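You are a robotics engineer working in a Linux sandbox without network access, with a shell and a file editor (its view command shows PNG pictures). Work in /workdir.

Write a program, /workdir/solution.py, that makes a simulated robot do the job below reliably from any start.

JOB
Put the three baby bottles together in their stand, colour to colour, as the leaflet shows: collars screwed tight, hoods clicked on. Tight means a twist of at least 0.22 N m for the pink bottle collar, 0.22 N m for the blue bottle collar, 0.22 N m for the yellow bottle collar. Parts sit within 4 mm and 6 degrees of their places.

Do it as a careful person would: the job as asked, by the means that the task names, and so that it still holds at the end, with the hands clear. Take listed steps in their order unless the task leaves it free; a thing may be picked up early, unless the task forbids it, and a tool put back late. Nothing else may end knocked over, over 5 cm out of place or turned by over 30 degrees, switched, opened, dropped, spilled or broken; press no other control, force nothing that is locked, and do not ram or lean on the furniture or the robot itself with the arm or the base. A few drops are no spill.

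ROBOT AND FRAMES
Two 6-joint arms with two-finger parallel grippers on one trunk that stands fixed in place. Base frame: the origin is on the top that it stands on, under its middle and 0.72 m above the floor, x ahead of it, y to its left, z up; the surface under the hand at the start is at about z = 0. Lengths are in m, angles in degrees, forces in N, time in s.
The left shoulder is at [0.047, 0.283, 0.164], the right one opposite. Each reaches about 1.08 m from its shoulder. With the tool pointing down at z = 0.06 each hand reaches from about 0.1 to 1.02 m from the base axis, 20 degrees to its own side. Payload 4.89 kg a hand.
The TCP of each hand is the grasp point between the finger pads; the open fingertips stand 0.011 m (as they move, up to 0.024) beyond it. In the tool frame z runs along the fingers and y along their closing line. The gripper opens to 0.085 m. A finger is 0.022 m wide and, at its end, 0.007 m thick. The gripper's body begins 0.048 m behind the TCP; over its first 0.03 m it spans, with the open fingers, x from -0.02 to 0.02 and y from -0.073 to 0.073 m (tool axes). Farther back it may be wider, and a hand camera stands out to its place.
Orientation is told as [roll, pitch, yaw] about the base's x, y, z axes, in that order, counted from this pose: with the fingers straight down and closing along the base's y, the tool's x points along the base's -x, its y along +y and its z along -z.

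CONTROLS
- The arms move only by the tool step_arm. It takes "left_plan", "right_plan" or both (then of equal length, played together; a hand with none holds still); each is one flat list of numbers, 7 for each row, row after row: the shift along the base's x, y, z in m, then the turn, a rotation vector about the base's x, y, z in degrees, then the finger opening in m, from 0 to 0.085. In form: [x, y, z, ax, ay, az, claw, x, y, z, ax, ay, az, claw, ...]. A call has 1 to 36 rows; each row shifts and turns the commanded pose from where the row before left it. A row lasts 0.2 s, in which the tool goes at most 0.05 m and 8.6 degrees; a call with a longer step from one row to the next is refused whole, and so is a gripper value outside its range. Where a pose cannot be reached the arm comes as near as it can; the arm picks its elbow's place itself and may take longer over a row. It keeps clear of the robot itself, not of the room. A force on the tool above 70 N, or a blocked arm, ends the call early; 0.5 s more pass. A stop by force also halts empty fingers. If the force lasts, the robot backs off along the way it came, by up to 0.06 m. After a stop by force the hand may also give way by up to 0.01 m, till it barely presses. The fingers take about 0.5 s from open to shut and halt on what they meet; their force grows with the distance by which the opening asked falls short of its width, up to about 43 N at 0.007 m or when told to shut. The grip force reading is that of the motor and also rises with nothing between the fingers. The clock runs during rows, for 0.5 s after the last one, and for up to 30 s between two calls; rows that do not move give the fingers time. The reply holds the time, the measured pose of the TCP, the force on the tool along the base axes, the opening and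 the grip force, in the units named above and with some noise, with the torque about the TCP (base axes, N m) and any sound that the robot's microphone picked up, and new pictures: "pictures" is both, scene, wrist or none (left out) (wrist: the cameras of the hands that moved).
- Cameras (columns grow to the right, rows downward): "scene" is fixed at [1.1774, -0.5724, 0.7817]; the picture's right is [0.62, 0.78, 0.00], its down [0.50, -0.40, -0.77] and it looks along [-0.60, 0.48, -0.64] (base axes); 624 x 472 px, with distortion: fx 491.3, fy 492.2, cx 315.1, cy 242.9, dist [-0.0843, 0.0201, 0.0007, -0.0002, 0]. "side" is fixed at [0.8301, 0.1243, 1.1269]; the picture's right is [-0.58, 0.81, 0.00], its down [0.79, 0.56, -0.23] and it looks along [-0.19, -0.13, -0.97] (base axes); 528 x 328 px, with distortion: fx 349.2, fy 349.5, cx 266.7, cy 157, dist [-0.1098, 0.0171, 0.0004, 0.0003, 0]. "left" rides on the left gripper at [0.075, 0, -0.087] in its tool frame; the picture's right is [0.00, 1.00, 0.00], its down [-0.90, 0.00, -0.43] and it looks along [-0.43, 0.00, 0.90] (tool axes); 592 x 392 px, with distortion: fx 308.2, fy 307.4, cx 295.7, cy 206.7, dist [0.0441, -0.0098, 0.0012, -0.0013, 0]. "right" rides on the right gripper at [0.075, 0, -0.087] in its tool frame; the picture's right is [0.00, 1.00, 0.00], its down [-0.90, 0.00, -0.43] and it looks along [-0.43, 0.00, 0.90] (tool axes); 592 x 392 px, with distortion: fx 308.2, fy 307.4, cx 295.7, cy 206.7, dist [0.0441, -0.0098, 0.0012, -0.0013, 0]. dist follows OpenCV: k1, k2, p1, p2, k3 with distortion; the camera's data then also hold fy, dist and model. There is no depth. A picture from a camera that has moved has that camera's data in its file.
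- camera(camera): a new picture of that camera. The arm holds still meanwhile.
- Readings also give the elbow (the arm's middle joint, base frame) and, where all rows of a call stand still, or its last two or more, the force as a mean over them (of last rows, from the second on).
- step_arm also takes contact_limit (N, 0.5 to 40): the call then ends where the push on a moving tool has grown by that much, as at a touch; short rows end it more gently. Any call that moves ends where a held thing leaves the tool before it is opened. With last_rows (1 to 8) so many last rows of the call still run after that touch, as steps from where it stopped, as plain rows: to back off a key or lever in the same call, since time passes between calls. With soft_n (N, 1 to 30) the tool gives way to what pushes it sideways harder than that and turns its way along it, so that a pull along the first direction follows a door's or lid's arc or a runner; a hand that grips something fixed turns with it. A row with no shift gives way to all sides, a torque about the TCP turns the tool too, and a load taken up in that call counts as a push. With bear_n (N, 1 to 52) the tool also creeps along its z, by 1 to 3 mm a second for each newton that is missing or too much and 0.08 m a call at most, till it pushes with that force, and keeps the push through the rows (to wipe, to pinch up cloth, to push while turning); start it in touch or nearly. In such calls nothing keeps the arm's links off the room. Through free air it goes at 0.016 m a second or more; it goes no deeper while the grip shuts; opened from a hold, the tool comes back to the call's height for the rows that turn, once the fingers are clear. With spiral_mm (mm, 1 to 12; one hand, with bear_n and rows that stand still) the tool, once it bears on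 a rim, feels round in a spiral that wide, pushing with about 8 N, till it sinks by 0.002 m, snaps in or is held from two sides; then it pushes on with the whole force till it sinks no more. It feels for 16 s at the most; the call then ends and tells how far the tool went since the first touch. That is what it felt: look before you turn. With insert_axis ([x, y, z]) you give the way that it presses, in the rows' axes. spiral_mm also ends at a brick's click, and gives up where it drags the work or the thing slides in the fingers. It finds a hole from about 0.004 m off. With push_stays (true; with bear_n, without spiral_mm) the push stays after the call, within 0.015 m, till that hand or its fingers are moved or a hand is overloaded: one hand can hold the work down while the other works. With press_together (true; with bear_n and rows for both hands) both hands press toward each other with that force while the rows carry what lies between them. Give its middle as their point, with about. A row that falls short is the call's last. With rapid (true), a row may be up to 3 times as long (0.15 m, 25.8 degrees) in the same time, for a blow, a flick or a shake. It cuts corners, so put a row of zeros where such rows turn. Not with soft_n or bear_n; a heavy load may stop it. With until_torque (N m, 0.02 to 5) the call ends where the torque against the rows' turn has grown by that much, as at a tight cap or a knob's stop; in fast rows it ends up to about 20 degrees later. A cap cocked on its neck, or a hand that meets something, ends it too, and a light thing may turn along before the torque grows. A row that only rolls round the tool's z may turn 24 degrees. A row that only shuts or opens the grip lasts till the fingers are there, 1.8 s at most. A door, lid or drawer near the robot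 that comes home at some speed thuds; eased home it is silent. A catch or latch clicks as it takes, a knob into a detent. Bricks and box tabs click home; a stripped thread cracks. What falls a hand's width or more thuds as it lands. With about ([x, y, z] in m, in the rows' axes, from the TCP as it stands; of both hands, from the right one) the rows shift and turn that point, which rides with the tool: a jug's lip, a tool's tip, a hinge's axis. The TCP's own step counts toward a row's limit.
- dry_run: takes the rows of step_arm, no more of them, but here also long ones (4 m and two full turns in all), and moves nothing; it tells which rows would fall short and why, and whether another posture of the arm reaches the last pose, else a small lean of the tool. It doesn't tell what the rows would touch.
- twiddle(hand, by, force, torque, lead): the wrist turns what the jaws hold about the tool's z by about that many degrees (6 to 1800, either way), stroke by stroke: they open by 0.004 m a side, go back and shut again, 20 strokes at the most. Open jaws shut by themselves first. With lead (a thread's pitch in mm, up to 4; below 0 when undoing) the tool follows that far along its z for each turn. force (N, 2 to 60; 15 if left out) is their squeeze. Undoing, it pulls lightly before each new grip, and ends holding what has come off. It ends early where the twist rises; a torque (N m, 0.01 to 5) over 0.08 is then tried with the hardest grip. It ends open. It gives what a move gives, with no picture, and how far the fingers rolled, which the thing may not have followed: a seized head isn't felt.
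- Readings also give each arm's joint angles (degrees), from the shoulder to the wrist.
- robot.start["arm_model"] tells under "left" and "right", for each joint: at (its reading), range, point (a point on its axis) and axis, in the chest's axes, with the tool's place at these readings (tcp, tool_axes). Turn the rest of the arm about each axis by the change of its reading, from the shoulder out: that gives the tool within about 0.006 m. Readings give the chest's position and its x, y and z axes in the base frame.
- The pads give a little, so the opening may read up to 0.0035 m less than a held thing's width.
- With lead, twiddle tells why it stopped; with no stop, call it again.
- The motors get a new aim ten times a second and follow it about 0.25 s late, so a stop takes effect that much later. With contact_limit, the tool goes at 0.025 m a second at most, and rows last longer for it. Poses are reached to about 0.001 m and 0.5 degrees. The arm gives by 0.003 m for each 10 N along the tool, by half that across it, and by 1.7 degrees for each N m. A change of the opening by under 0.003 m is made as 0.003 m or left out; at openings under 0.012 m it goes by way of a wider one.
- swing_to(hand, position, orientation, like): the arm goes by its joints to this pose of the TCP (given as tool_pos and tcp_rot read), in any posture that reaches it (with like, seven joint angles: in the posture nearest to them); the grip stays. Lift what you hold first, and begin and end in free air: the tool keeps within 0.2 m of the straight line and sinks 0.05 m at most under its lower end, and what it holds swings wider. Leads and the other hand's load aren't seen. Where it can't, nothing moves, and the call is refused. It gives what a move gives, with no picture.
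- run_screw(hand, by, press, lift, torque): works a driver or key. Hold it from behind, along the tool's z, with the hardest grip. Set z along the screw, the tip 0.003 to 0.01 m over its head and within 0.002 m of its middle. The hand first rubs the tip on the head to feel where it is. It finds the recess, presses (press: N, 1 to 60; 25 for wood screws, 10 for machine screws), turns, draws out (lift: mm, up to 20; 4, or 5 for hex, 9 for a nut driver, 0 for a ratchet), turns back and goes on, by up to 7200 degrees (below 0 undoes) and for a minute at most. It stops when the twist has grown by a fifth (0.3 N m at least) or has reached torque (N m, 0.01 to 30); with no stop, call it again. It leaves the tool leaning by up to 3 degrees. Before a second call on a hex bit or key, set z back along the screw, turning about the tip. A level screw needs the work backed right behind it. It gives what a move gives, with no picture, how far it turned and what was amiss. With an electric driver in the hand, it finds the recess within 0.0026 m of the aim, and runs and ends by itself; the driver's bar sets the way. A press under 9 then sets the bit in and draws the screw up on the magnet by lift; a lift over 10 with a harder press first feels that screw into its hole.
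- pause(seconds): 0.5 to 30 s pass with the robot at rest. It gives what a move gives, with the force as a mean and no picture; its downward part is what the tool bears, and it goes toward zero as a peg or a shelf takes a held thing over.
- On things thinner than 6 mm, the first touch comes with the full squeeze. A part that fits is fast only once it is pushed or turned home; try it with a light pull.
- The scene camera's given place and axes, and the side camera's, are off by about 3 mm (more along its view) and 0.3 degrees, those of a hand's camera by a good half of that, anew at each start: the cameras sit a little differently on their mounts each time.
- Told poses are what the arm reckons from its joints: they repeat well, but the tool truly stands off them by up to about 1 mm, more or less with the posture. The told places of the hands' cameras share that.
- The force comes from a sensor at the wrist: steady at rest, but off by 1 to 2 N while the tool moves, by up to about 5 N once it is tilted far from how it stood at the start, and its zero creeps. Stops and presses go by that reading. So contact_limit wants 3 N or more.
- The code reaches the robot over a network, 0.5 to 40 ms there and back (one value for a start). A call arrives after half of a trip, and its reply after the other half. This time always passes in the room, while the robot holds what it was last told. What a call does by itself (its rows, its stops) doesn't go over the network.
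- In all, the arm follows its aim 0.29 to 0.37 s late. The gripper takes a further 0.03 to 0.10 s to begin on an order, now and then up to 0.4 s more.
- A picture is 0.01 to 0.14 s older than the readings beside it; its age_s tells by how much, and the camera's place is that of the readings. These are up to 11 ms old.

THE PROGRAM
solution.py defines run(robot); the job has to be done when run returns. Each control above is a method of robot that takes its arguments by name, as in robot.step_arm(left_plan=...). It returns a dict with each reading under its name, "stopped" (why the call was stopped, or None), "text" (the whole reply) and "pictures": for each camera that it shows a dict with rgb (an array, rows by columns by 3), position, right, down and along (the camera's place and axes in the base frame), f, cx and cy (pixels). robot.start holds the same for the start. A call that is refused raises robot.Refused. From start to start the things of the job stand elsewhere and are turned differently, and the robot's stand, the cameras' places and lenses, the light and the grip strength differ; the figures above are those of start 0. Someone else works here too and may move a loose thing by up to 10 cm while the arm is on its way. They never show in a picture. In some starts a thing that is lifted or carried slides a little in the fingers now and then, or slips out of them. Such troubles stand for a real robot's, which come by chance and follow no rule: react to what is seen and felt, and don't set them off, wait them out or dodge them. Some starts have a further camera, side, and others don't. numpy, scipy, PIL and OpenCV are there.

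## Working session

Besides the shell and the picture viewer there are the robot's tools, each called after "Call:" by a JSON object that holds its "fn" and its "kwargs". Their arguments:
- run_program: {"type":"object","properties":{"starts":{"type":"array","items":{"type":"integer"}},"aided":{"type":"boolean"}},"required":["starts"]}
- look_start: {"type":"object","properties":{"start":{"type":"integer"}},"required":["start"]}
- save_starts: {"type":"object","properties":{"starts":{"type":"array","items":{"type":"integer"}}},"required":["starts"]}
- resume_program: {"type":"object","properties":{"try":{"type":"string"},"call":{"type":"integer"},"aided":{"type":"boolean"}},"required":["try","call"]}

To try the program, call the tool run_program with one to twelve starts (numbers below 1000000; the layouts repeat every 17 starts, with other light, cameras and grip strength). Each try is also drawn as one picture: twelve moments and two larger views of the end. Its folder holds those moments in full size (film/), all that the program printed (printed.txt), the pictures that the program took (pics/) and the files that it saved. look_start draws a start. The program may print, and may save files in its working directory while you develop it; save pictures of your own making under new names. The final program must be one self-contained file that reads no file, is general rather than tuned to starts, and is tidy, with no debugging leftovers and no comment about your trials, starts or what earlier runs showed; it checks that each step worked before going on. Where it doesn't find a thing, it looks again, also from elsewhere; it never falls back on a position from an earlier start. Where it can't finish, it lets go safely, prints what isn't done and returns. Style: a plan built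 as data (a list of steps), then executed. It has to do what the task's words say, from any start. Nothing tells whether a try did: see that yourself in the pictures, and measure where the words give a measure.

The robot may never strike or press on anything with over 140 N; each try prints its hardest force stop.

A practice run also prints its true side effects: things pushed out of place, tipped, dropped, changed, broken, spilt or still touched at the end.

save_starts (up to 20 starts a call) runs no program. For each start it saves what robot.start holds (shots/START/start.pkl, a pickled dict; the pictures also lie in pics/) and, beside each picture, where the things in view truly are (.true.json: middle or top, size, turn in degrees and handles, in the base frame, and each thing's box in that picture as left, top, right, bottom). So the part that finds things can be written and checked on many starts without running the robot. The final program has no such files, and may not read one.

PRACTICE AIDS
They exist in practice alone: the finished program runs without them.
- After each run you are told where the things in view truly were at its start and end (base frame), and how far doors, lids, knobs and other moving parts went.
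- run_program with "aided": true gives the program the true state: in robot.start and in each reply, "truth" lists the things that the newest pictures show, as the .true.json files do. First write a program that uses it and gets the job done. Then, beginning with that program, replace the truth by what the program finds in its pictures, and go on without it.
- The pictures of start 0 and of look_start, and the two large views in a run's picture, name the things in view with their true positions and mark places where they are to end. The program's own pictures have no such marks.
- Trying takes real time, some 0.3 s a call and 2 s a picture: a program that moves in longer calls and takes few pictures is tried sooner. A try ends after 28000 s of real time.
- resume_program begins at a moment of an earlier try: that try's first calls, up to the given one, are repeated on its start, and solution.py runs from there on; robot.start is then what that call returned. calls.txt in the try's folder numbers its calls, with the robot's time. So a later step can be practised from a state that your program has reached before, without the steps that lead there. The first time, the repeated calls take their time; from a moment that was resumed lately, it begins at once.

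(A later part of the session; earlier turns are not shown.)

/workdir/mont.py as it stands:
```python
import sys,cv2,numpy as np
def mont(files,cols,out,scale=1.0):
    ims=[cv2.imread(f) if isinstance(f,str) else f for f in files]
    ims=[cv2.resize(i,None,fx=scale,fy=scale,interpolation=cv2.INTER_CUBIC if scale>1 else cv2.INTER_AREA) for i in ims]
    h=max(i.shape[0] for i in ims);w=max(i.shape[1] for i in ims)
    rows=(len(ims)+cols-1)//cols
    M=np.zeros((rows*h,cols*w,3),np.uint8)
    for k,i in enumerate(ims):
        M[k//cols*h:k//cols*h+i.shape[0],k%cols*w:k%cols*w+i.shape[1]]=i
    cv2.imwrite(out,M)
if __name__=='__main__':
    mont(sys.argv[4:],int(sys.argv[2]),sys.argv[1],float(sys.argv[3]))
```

View /workdir/v/a.png

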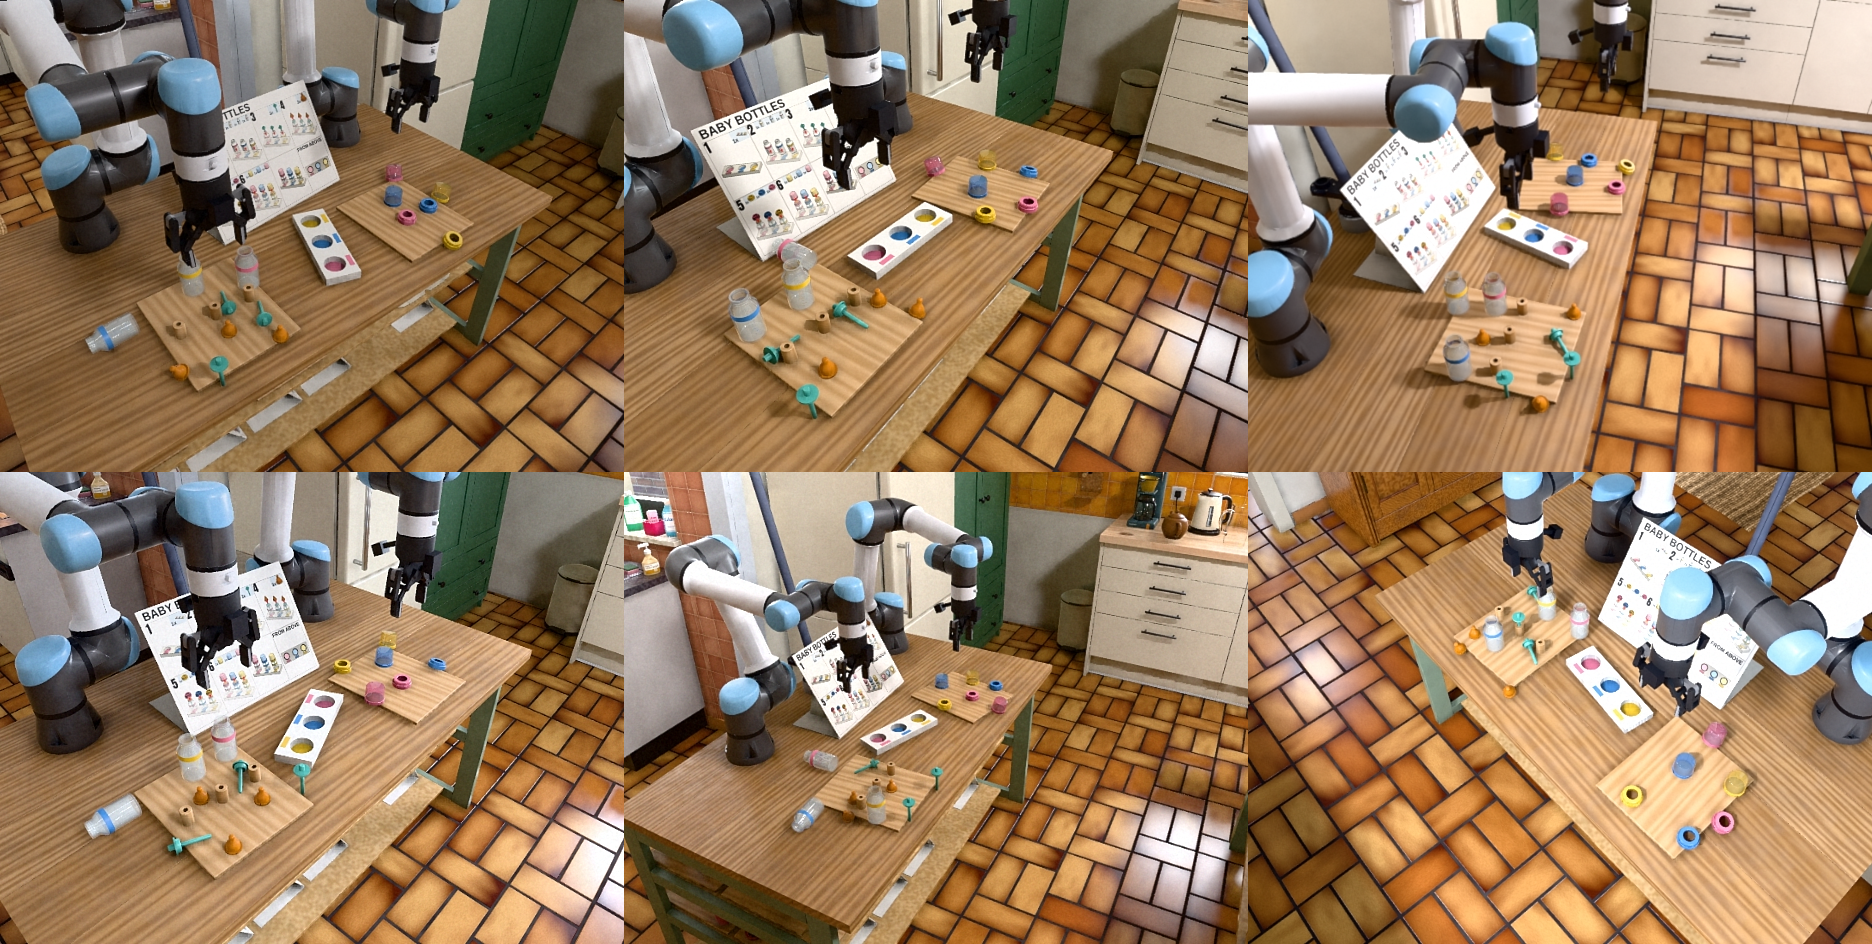

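View /workdir/v/b.png

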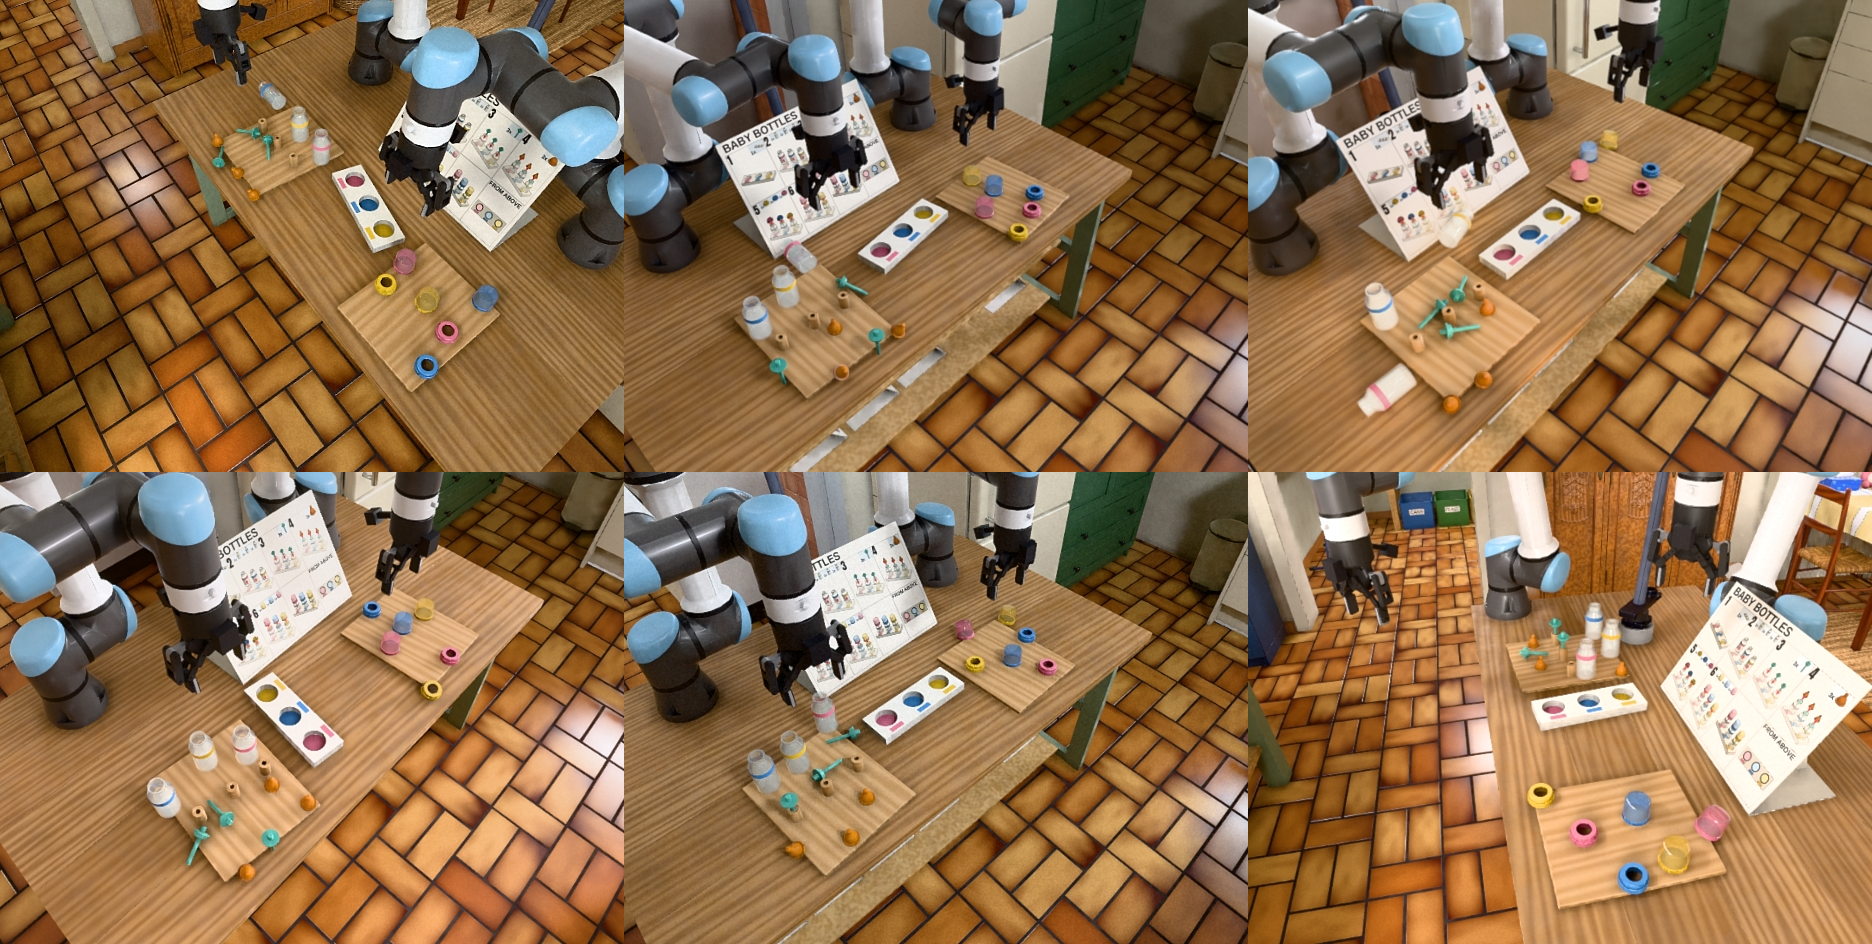

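View /workdir/v/c.png

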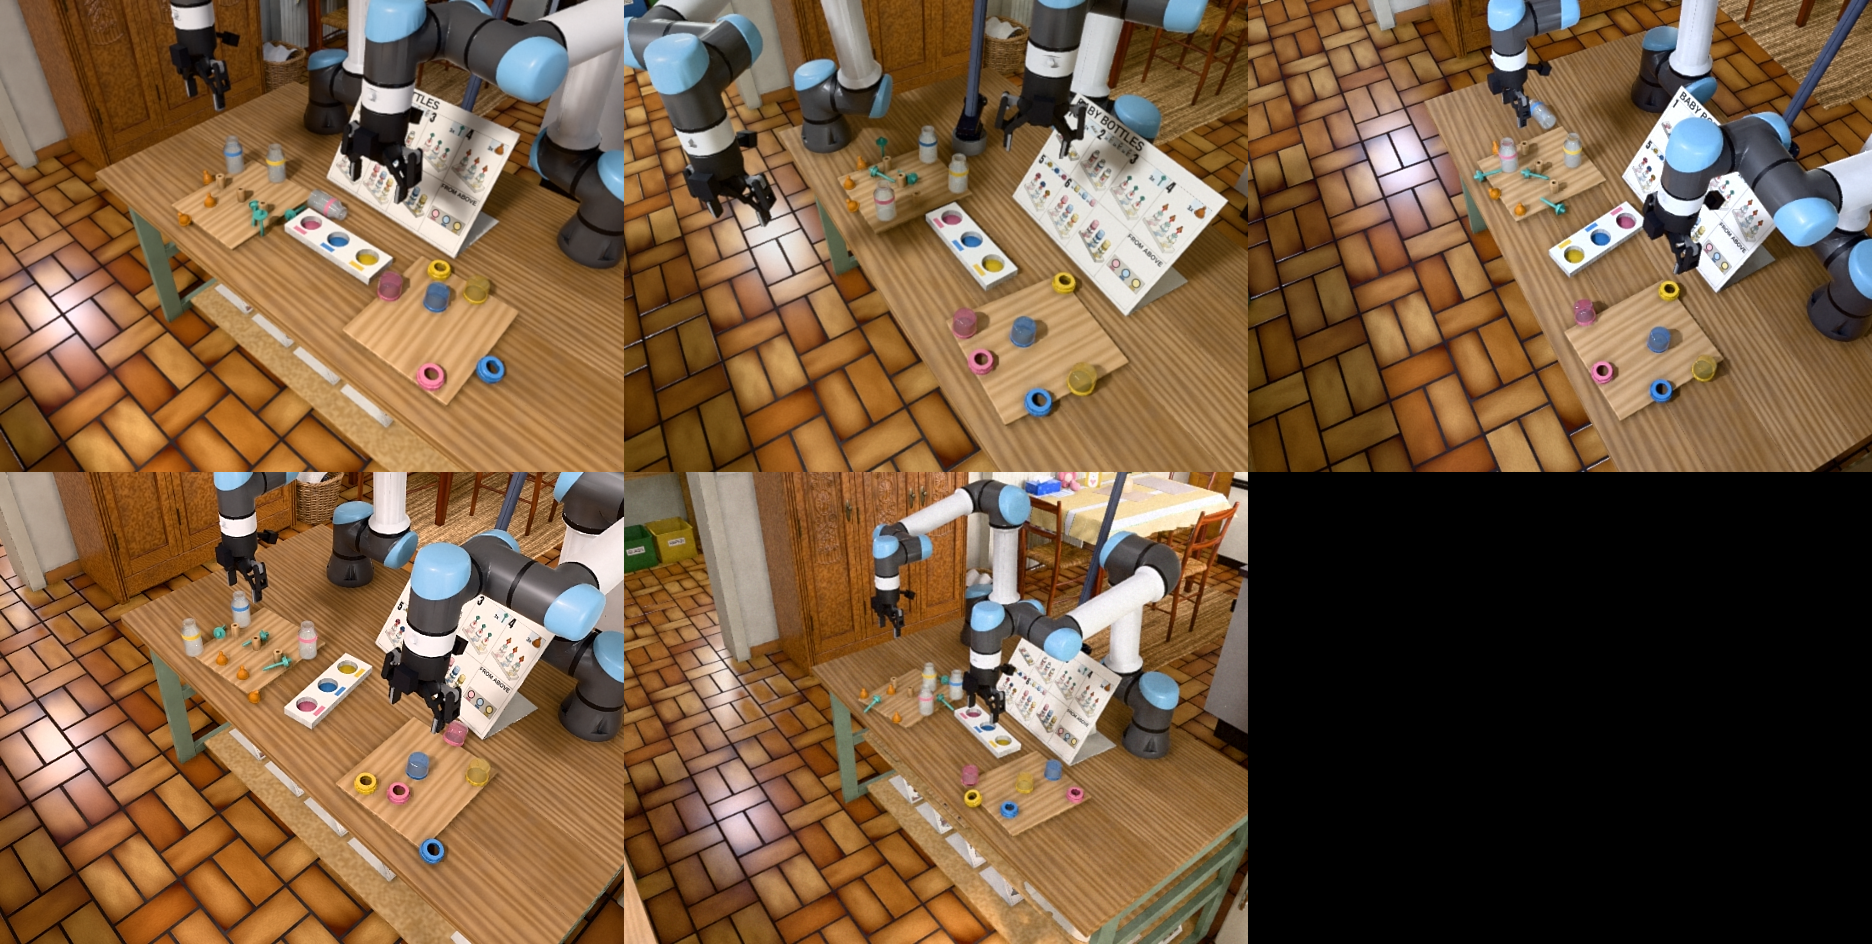

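```bash
cd /workdir; cat > lib0.py <<'E'
import numpy as np, cv2, pickle, json
from scipy.spatial.transform import Rotation as Rot
R0=np.diag([-1.,1.,-1.])
def rpy2R(r): return Rot.from_euler('xyz',r,degrees=True).as_matrix()@R0
def R2rpy(R): return Rot.from_matrix(R@R0.T).as_euler('xyz',degrees=True)
class Arm:
    def __init__(s,robot,side):
        s.r=robot;s.side=side;s.upd(robot.start);s.p=s.mp.copy();s.R=s.mR.copy();s.w=min(0.085,robot.start[side+'_gripper_width'])
    def upd(s,d):
        s.d=d;s.mp=np.array(d[s.side+'_tool_pos']);s.mR=rpy2R(d[s.side+'_tcp_rot'])
    def rows(s,p,R,w,v=0.045,a=8.0,n=1):
        dp=np.array(p)-s.p;rv=Rot.from_matrix(R@s.R.T).as_rotvec(degrees=True)
        n=int(max(n,np.ceil(np.linalg.norm(dp)/v),np.ceil(np.linalg.norm(rv)/a)))
        return [list(dp/n)+list(rv/n)+[w]]*n
    def go(s,p=None,R=None,w=None,v=0.045,a=8.0,n=1,still=0,**kw):
        p=s.p if p is None else np.array(p,float);R=s.R if R is None else R;w=s.w if w is None else w
        rows=s.rows(p,R,w,v,a,n)+[[0]*6+[w]]*still
        while rows:
            d=s.r.step_arm(**{s.side+'_plan':[float(x) for r in rows[:36] for x in r]},**kw);rows=rows[36:]
            if d['stopped']:break
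        s.upd(d);s.w=w
        if d['stopped']: s.p=s.mp.copy();s.R=s.mR.copy();print('stopped:',d['stopped'])
        else: s.p=p.copy();s.R=R
        return d
    def pic(s): return s.r.camera(camera=s.side)
E
cat lib0.py > solution.py; cat >> solution.py <<'E'
def run(robot):
    L=Arm(robot,'left');Rr=Arm(robot,'right')
    print(json.dumps(robot.start.get('truth'))[:3000])
    d=L.go([0.55,0.15,0.30],rpy2R([0,0,-90]));print(d['text'])
    d=L.go([0.50,0.0,0.25],rpy2R([0,-30,-175]));print(d['text'])
    print(L.pic()['text'])
    for y,z,x in [(0.1,0.2,0.36),(0,0.2,0.36),(-0.1,0.2,0.36),(-0.1,0.10,0.40),(0,0.10,0.40),(0.1,0.10,0.40)]:
        d=L.go([x,y,z],rpy2R([0,-30,-175]));print(d['text']);L.pic()
E
```

```text
(no output)
```

Call:
{"fn": "run_program", "kwargs": {"starts": [1], "aided": true}}

```text
start 1: the program ran to its end; ended at 14 s after 15 calls; force stops 0; side effects: none; picture: runs/002_start1/film.png
truly, at the start (base frame, m): bottle stand middle [0.464, -0.016, 0.011], turned 87.0 degrees; pink feeding bottle middle [0.319, -0.206, 0.025], turned 91.0 degrees; vent tube middle [0.491, -0.384, 0.021], turned 5.0 degrees; bottle teat middle [0.583, -0.367, 0.027], turned 68.0 degrees; blue feeding bottle middle [0.413, -0.389, 0.059], turned 90.0 degrees; vent tube middle [0.538, -0.262, 0.021], turned -88.0 degrees; bottle teat middle [0.548, -0.196, 0.027], turned 18.0 degrees; yellow feeding bottle middle [0.428, -0.283, 0.059], turned 59.0 degrees; vent tube middle [0.624, -0.438, 0.04], turned 43.0 degrees; bottle teat middle [0.624, -0.168, 0.021], turned 42.0 degrees; pink bottle collar middle [0.637, 0.253, 0.02], turned 42.0 degrees; pink bottle hood middle [0.354, 0.257, 0.029], turned -87.0 degrees; blue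 bottle collar middle [0.566, 0.398, 0.016], turned 150.0 degrees; blue bottle hood middle [0.504, 0.236, 0.031], turned 20.0 degrees; yellow bottle collar middle [0.573, 0.159, 0.02], turned -24.0 degrees; yellow bottle hood middle [0.456, 0.363, 0.031], turned 115.0 degrees
truly, at the end (base frame, m): bottle stand middle [0.464, -0.016, 0.011], turned 87.0 degrees; pink feeding bottle middle [0.319, -0.206, 0.025], turned 91.0 degrees; vent tube middle [0.491, -0.384, 0.021], turned 5.0 degrees; bottle teat middle [0.583, -0.367, 0.027], turned 68.0 degrees; blue feeding bottle middle [0.413, -0.389, 0.059], turned 90.0 degrees; vent tube middle [0.538, -0.262, 0.021], turned -88.0 degrees; bottle teat middle [0.548, -0.196, 0.027], turned 18.0 degrees; yellow feeding bottle middle [0.428, -0.283, 0.059], turned 59.0 degrees; vent tube middle [0.624, -0.438, 0.04], turned 43.0 degrees; bottle teat middle [0.624, -0.168, 0.021], turned 42.0 degrees; pink bottle collar middle [0.637, 0.253, 0.02], turned 42.0 degrees; pink bottle hood middle [0.354, 0.257, 0.029], turned -87.0 degrees; blue bottle collar middle [0.566, 0.398, 0.016], turned 150.0 degrees; blue bottle hood middle [0.504, 0.236, 0.031], turned 20.0 degrees; yellow bottle collar middle [0.573, 0.159, 0.02], turned -24.0 degrees; yellow bottle hood middle [0.456, 0.363, 0.031], turned 115.0 degrees
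 1.0, 0.0], [0.0, 0.0, 1.0]]
time_s: 11.0
left_tool_pos: [0.3652, -0.1, 0.1852]
left_tcp_rot: [0.2, -30.1, -175.2]
left_ft_force: [0.4, 1.1, 0.9]
left_wrist_torque: [-0.14, 0.01, 0.1]
left_gripper_width: 0.0852
left_gripper_force: 0.0
left_joint angles: [38.4, 25.5, 0.0, 81.4, 84.2, 69.8, -140.8]
left_elbow: [0.1991, 0.3011, 0.5479]
left hand out of reach, approached as far as the arm can: row 1 (row 1: the arm would meet the other arm; short by 0.021 m and 0.0 degrees)
right_tool_pos: [0.533, -0.176, 0.2885]
right_tcp_rot: [0.0, 0.0, 0.0]
right_ft_force: [-0.2, -0.1, 0.3]
right_wrist_torque: [0.01, -0.03, 0.01]
right_gripper_width: 0.0852
right_gripper_force: 0.1
right_joint angles: [12.7, 3.7, 0.0, 94.8, 98.5, 90.0, 12.7]
right_elbow: [0.085, -0.4071, 0.5882]
left joints allow a turn about the tool's z of: [30.0, -310.0]
chest position: [0.0001, -0.0002, 0.164]
chest axes: [[1.0, 0.0, 0.0], [0.0, 1.0, 0.0], [0.0, 0.0, 1.0]]
time_s: 12.3
left_tool_pos: [0.3649, 0.0002, 0.1854]
left_tcp_rot: [0.4, -30.0, -175.2]
left_ft_force: [0.7, 1.3, 0.3]
left_wrist_torque: [-0.16, 0.08, 0.1]
left_gripper_width: 0.0852
left_gripper_force: 0.2
left_joint angles: [30.7, 15.8, 0.0, 94.5, 85.3, 72.8, -148.3]
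left_elbow: [0.1562, 0.3549, 0.5729]
right_tool_pos: [0.533, -0.1758, 0.2885]
right_tcp_rot: [0.0, 0.0, 0.0]
right_ft_force: [-0.5, 0.0, 0.4]
right_wrist_torque: [0.01, -0.07, 0.0]
right_gripper_width: 0.0852
right_gripper_force: 0.1
right_joint angles: [12.7, 3.7, 0.0, 94.8, 98.5, 90.0, 12.7]
right_elbow: [0.085, -0.4071, 0.5882]
left joints allow a turn about the tool's z of: [20.0, -320.0]
chest position: [0.0001, -0.0002, 0.164]
chest axes: [[1.0, 0.0001, 0.0], [-0.0001, 1.0, 0.0], [0.0, 0.0, 1.0]]
time_s: 13.6
left_tool_pos: [0.3649, 0.0999, 0.1852]
left_tcp_rot: [0.4, -30.0, -175.2]
left_ft_force: [0.2, 1.0, 0.9]
left_wrist_torque: [-0.13, -0.03, 0.07]
left_gripper_width: 0.0852
left_gripper_force: 0.1
left_joint angles: [21.2, 7.4, 0.0, 104.2, 84.4, 77.0, -157.1]
left_elbow: [0.109, 0.3938, 0.5851]
right_tool_pos: [0.533, -0.1759, 0.2885]
right_tcp_rot: [0.0, 0.0, 0.0]
right_ft_force: [-0.2, -0.2, 0.4]
right_wrist_torque: [0.03, -0.02, 0.0]
right_gripper_width: 0.0852
right_gripper_force: 0.1
right_joint angles: [12.7, 3.7, 0.0, 94.8, 98.5, 90.0, 12.7]
right_elbow: [0.085, -0.4071, 0.5882]
left joints allow a turn about the tool's z of: [10.0, -330.0]
chest position: [0.0001, -0.0002, 0.164]
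chest axes: [[1.0, 0.0001, 0.0], [-0.0001, 1.0, 0.0], [0.0, 0.0, 1.0]]
```

```bash
cd /workdir; ls runs/002_start1 runs/002_start1/pics; cat runs/002_start1/calls.txt; head -c 1500 runs/002_start1/printed.txt; python3 mont.py v/a.png 2 1.6 $(ls runs/002_start1/pics/*left.png | head -5 | tail -4)
```

```text
runs/002_start1:
calls.txt
film
film.png
pics
printed.txt
solution.py

runs/002_start1/pics:
000_left.json
000_left.png
000_right.json
000_right.png
000_scene.json
000_scene.png
000_side.json
000_side.png
004_left.json
004_left.png
006_left.json
006_left.png
008_left.json
008_left.png
010_left.json
010_left.png
012_left.json
012_left.png
015_left.json
015_left.png
017_left.json
017_left.png
1 3.1 s step_arm
2 6.1 s step_arm
3 6.1 s camera
4 7.6 s step_arm
5 7.6 s camera
6 8.9 s step_arm
7 8.9 s camera
8 10.1 s step_arm
9 10.2 s camera
10 11.0 s step_arm
11 11.0 s camera
12 12.3 s step_arm
13 12.3 s camera
14 13.6 s step_arm
15 13.6 s camera
[{"name": "bottle stand", "centre": [0.464, -0.016, 0.011], "size": [0.255, 0.085, 0.022], "yaw": 87.0, "tilt": 0, "foot_top_z": [0.0, 0.022]}, {"name": "pink feeding bottle", "centre": [0.319, -0.206, 0.025], "size": [0.05, 0.05, 0.098], "yaw": 91.0, "tilt": 90, "foot_top_z": [-0.005, 0.055]}, {"name": "vent tube", "centre": [0.491, -0.384, 0.021], "size": [0.033, 0.033, 0.079], "yaw": 5.0, "tilt": 79, "foot_top_z": [-0.007, 0.048]}, {"name": "bottle teat", "centre": [0.583, -0.367, 0.027], "size": [0.033, 0.033, 0.033], "yaw": 68.0, "tilt": 0, "foot_top_z": [0.01, 0.043]}, {"name": "blue feeding bottle", "centre": [0.413, -0.389, 0.059], "size": [0.05, 0.05, 0.098], "yaw": 90.0, "tilt": 0, "foot_top_z": [0.01, 0.108]}, {"name": "vent tube", "centre": [0.538, -0.262, 0.021], "size": [0.033, 0.033, 0.079], "yaw": -88.0, "tilt": 79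, "foot_top_z": [-0.007, 0.048]}, {"name": "bottle teat", "centre": [0.548, -0.196, 0.027], "size": [0.033, 0.033, 0.033], "yaw": 18.0, "tilt": 0, "foot_top_z": [0.01, 0.043]}, {"name": "yellow feeding bottle", "centre": [0.428, -0.283, 0.059], "size": [0.05, 0.05, 0.098], "yaw": 59.0, "tilt": 0, "foot_top_z": [0.01, 0.108]}, {"name": "vent tube", "centre": [0.624, -0.438, 0.04], "size": [0.033, 0.033, 0.079], "yaw": 43.0, "tilt": 0, "foot_top_z": [0.0, 0.079]}, {"name": "bottle teat", "centre": [0.624, -0.168, 0.021], "size": [0.033, 0.033, 0.033], "yaw": 42.0, "tilt": 21, "foot_top_z": [-0.003, 0.045]}, {"name": "pink bottle collar", "centre": [0.6
```

View /workdir/v/a.png

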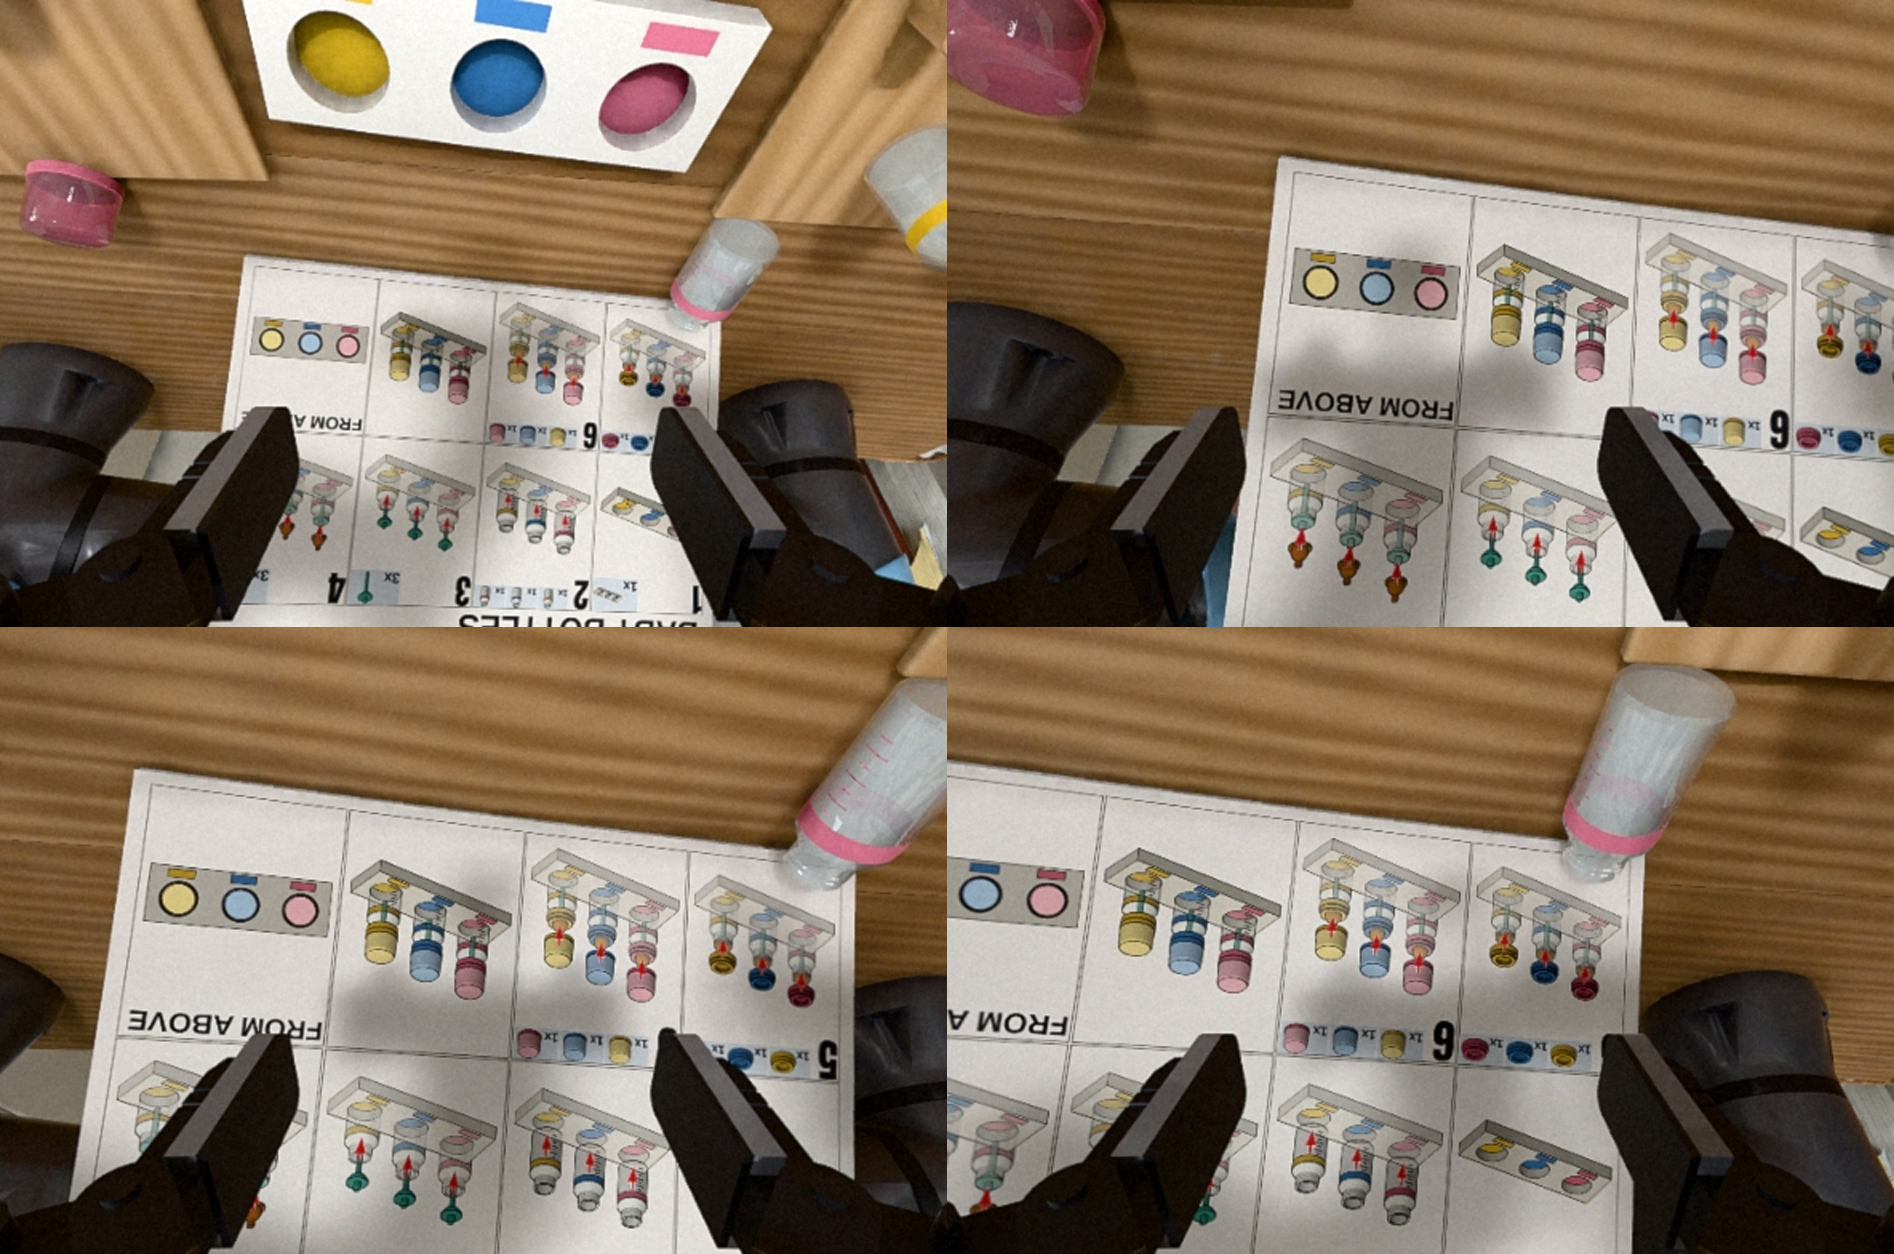

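```bash
cd /workdir; cat >> lib0.py <<'E'
CAM=np.array([0.075,0,-0.087]);CAL=np.array([-0.429,0,0.903])
def look_pose(target,yaw,pitch,dist,up=10):
    R=Rot.from_euler('z',yaw,degrees=True).as_matrix()@rpy2R([0,pitch,0])
    a=np.radians(25.4-up)
    return np.array(target)-R@(CAM+dist*np.array([-np.sin(a),0,np.cos(a)])),R
E
cat lib0.py > solution.py; cat >> solution.py <<'E'
def run(robot):
    L=Arm(robot,'left');Rr=Arm(robot,'right')
    def see(A,t,yaw,pitch,dist,up=10):
        p,R=look_pose(t,yaw,pitch,dist,up)
        A.go([A.p[0],A.p[1],0.2]);A.go([p[0],p[1],0.2],R);A.go(p);A.pic()
        print(np.round(p,3),np.round(A.mp,3))
    see(Rr,[0.661,-0.378,0.05],0,0,0.15)
    see(Rr,[0.661,-0.378,0.05],0,-40,0.16,-5)
    see(Rr,[0.64,-0.231,0.025],0,0,0.14)
    see(Rr,[0.64,-0.231,0.025],-60,-40,0.15)
    see(Rr,[0.473,-0.199,0.10],0,0,0.14)
    see(Rr,[0.473,-0.199,0.07],-90,-45,0.17,0)
    see(Rr,[0.437,-0.5,0.025],0,10,0.16)
    see(Rr,[0.57,-0.228,0.02],-80,10,0.16)
    see(Rr,[0.594,-0.436,0.023],0,0,0.15)
    Rr.go([0.5,-0.4,0.25],rpy2R([0,0,0]))
    see(L,[0.529,0.252,0.02],0,0,0.14)
    see(L,[0.529,0.252,0.02],60,-40,0.15)
    see(L,[0.449,0.282,0.03],0,0,0.15)
    see(L,[0.449,0.282,0.03],60,-40,0.16)
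    see(L,[0.513,0.409,0.03],0,0,0.15)
    see(L,[0.662,0.277,0.02],0,0,0.15)
    see(L,[0.473,0.02,0.02],0,0,0.16)
E
```

```text
(no output)
```

Call:
{"fn": "run_program", "kwargs": {"starts": [0], "aided": true}}

```text
start 0: the program ran to its end; ended at 79 s after 65 calls; force stops 0; side effects: none; picture: runs/003_start0/film.png
truly, at the start (base frame, m): bottle stand middle [0.473, 0.02, 0.011], turned 161.0 degrees; pink feeding bottle middle [0.473, -0.199, 0.059], turned -100.0 degrees; vent tube middle [0.661, -0.378, 0.04], turned 15.0 degrees; bottle teat middle [0.594, -0.436, 0.023], turned 162.0 degrees; blue feeding bottle middle [0.437, -0.5, 0.024], turned -177.0 degrees; vent tube middle [0.57, -0.228, 0.021], turned 71.0 degrees; bottle teat middle [0.565, -0.306, 0.027], turned 126.0 degrees; yellow feeding bottle middle [0.413, -0.305, 0.059], turned 90.0 degrees; vent tube middle [0.496, -0.272, 0.021], turned 77.0 degrees; bottle teat middle [0.64, -0.231, 0.027], turned 108.0 degrees; pink bottle collar middle [0.529, 0.252, 0.02], turned 41.0 degrees; pink bottle hood middle [0.36, 0.375, 0.027], turned 87.0 degrees; blue bottle collar middle [0.529, 0.336, 0.02], turned -175.0 degrees; blue bottle hood middle [0.449, 0.282, 0.031], turned 180.0 degrees; yellow bottle collar middle [0.662, 0.277, 0.016], turned 39.0 degrees; yellow bottle hood middle [0.513, 0.409, 0.026], turned 167.0 degrees
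truly, at the end (base frame, m): bottle stand middle [0.473, 0.02, 0.011], turned 161.0 degrees; pink feeding bottle middle [0.473, -0.199, 0.059], turned -100.0 degrees; vent tube middle [0.661, -0.378, 0.04], turned 15.0 degrees; bottle teat middle [0.594, -0.436, 0.023], turned 162.0 degrees; blue feeding bottle middle [0.437, -0.5, 0.024], turned -177.0 degrees; vent tube middle [0.57, -0.228, 0.021], turned 71.0 degrees; bottle teat middle [0.565, -0.306, 0.027], turned 126.0 degrees; yellow feeding bottle middle [0.413, -0.305, 0.059], turned 90.0 degrees; vent tube middle [0.496, -0.272, 0.021], turned 77.0 degrees; bottle teat middle [0.64, -0.231, 0.027], turned 108.0 degrees; pink bottle collar middle [0.529, 0.252, 0.02], turned 41.0 degrees; pink bottle hood middle [0.36, 0.375, 0.027], turned 87.0 degrees; blue bottle collar middle [0.529, 0.336, 0.02], turned -175.0 degrees; blue bottle hood middle [0.449, 0.282, 0.031], turned 180.0 degrees; yellow bottle collar middle [0.662, 0.277, 0.016], turned 39.0 degrees; yellow bottle hood middle [0.513, 0.409, 0.026], turned 167.0 degrees
[ 0.696 -0.378  0.108] [ 0.696 -0.378  0.108]
[ 0.624 -0.378  0.085] [ 0.624 -0.379  0.085]
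[ 0.678 -0.231  0.073] [ 0.678 -0.231  0.073]
[ 0.635 -0.222  0.092] [ 0.634 -0.222  0.092]
[ 0.511 -0.199  0.148] [ 0.51  -0.199  0.149]
[ 0.473 -0.153  0.119] [ 0.473 -0.154  0.119]
[ 0.481 -0.5    0.086] [ 0.481 -0.5    0.086]
[ 0.578 -0.271  0.081] [ 0.578 -0.272  0.081]
[ 0.629 -0.436  0.081] [ 0.629 -0.436  0.081]
[0.567 0.252 0.068] [0.567 0.252 0.068]
[0.524 0.243 0.087] [0.524 0.243 0.086]
[0.484 0.282 0.088] [0.484 0.282 0.088]
[0.44  0.266 0.102] [0.44  0.266 0.102]
[0.548 0.409 0.088] [0.548 0.408 0.088]
[0.697 0.277 0.078] [0.698 0.276 0.078]
[0.506 0.02  0.087] [0.505 0.02  0.087]
```

```bash
cd /workdir; ls runs/003_start0/pics/*.png | grep -v 000_ | tr '\n' ' '; python3 mont.py v/a.png 3 1 $(ls runs/003_start0/pics/*right.png | grep -v 000_); python3 mont.py v/b.png 3 1 $(ls runs/003_start0/pics/*left.png | grep -v 000_)
```

```text
runs/003_start0/pics/004_right.png runs/003_start0/pics/009_right.png runs/003_start0/pics/014_right.png runs/003_start0/pics/019_right.png runs/003_start0/pics/024_right.png runs/003_start0/pics/029_right.png runs/003_start0/pics/034_right.png runs/003_start0/pics/039_right.png runs/003_start0/pics/044_right.png runs/003_start0/pics/049_left.png runs/003_start0/pics/054_left.png runs/003_start0/pics/059_left.png runs/003_start0/pics/064_left.png runs/003_start0/pics/069_left.png runs/003_start0/pics/073_left.png runs/003_start0/pics/078_left.png 
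```

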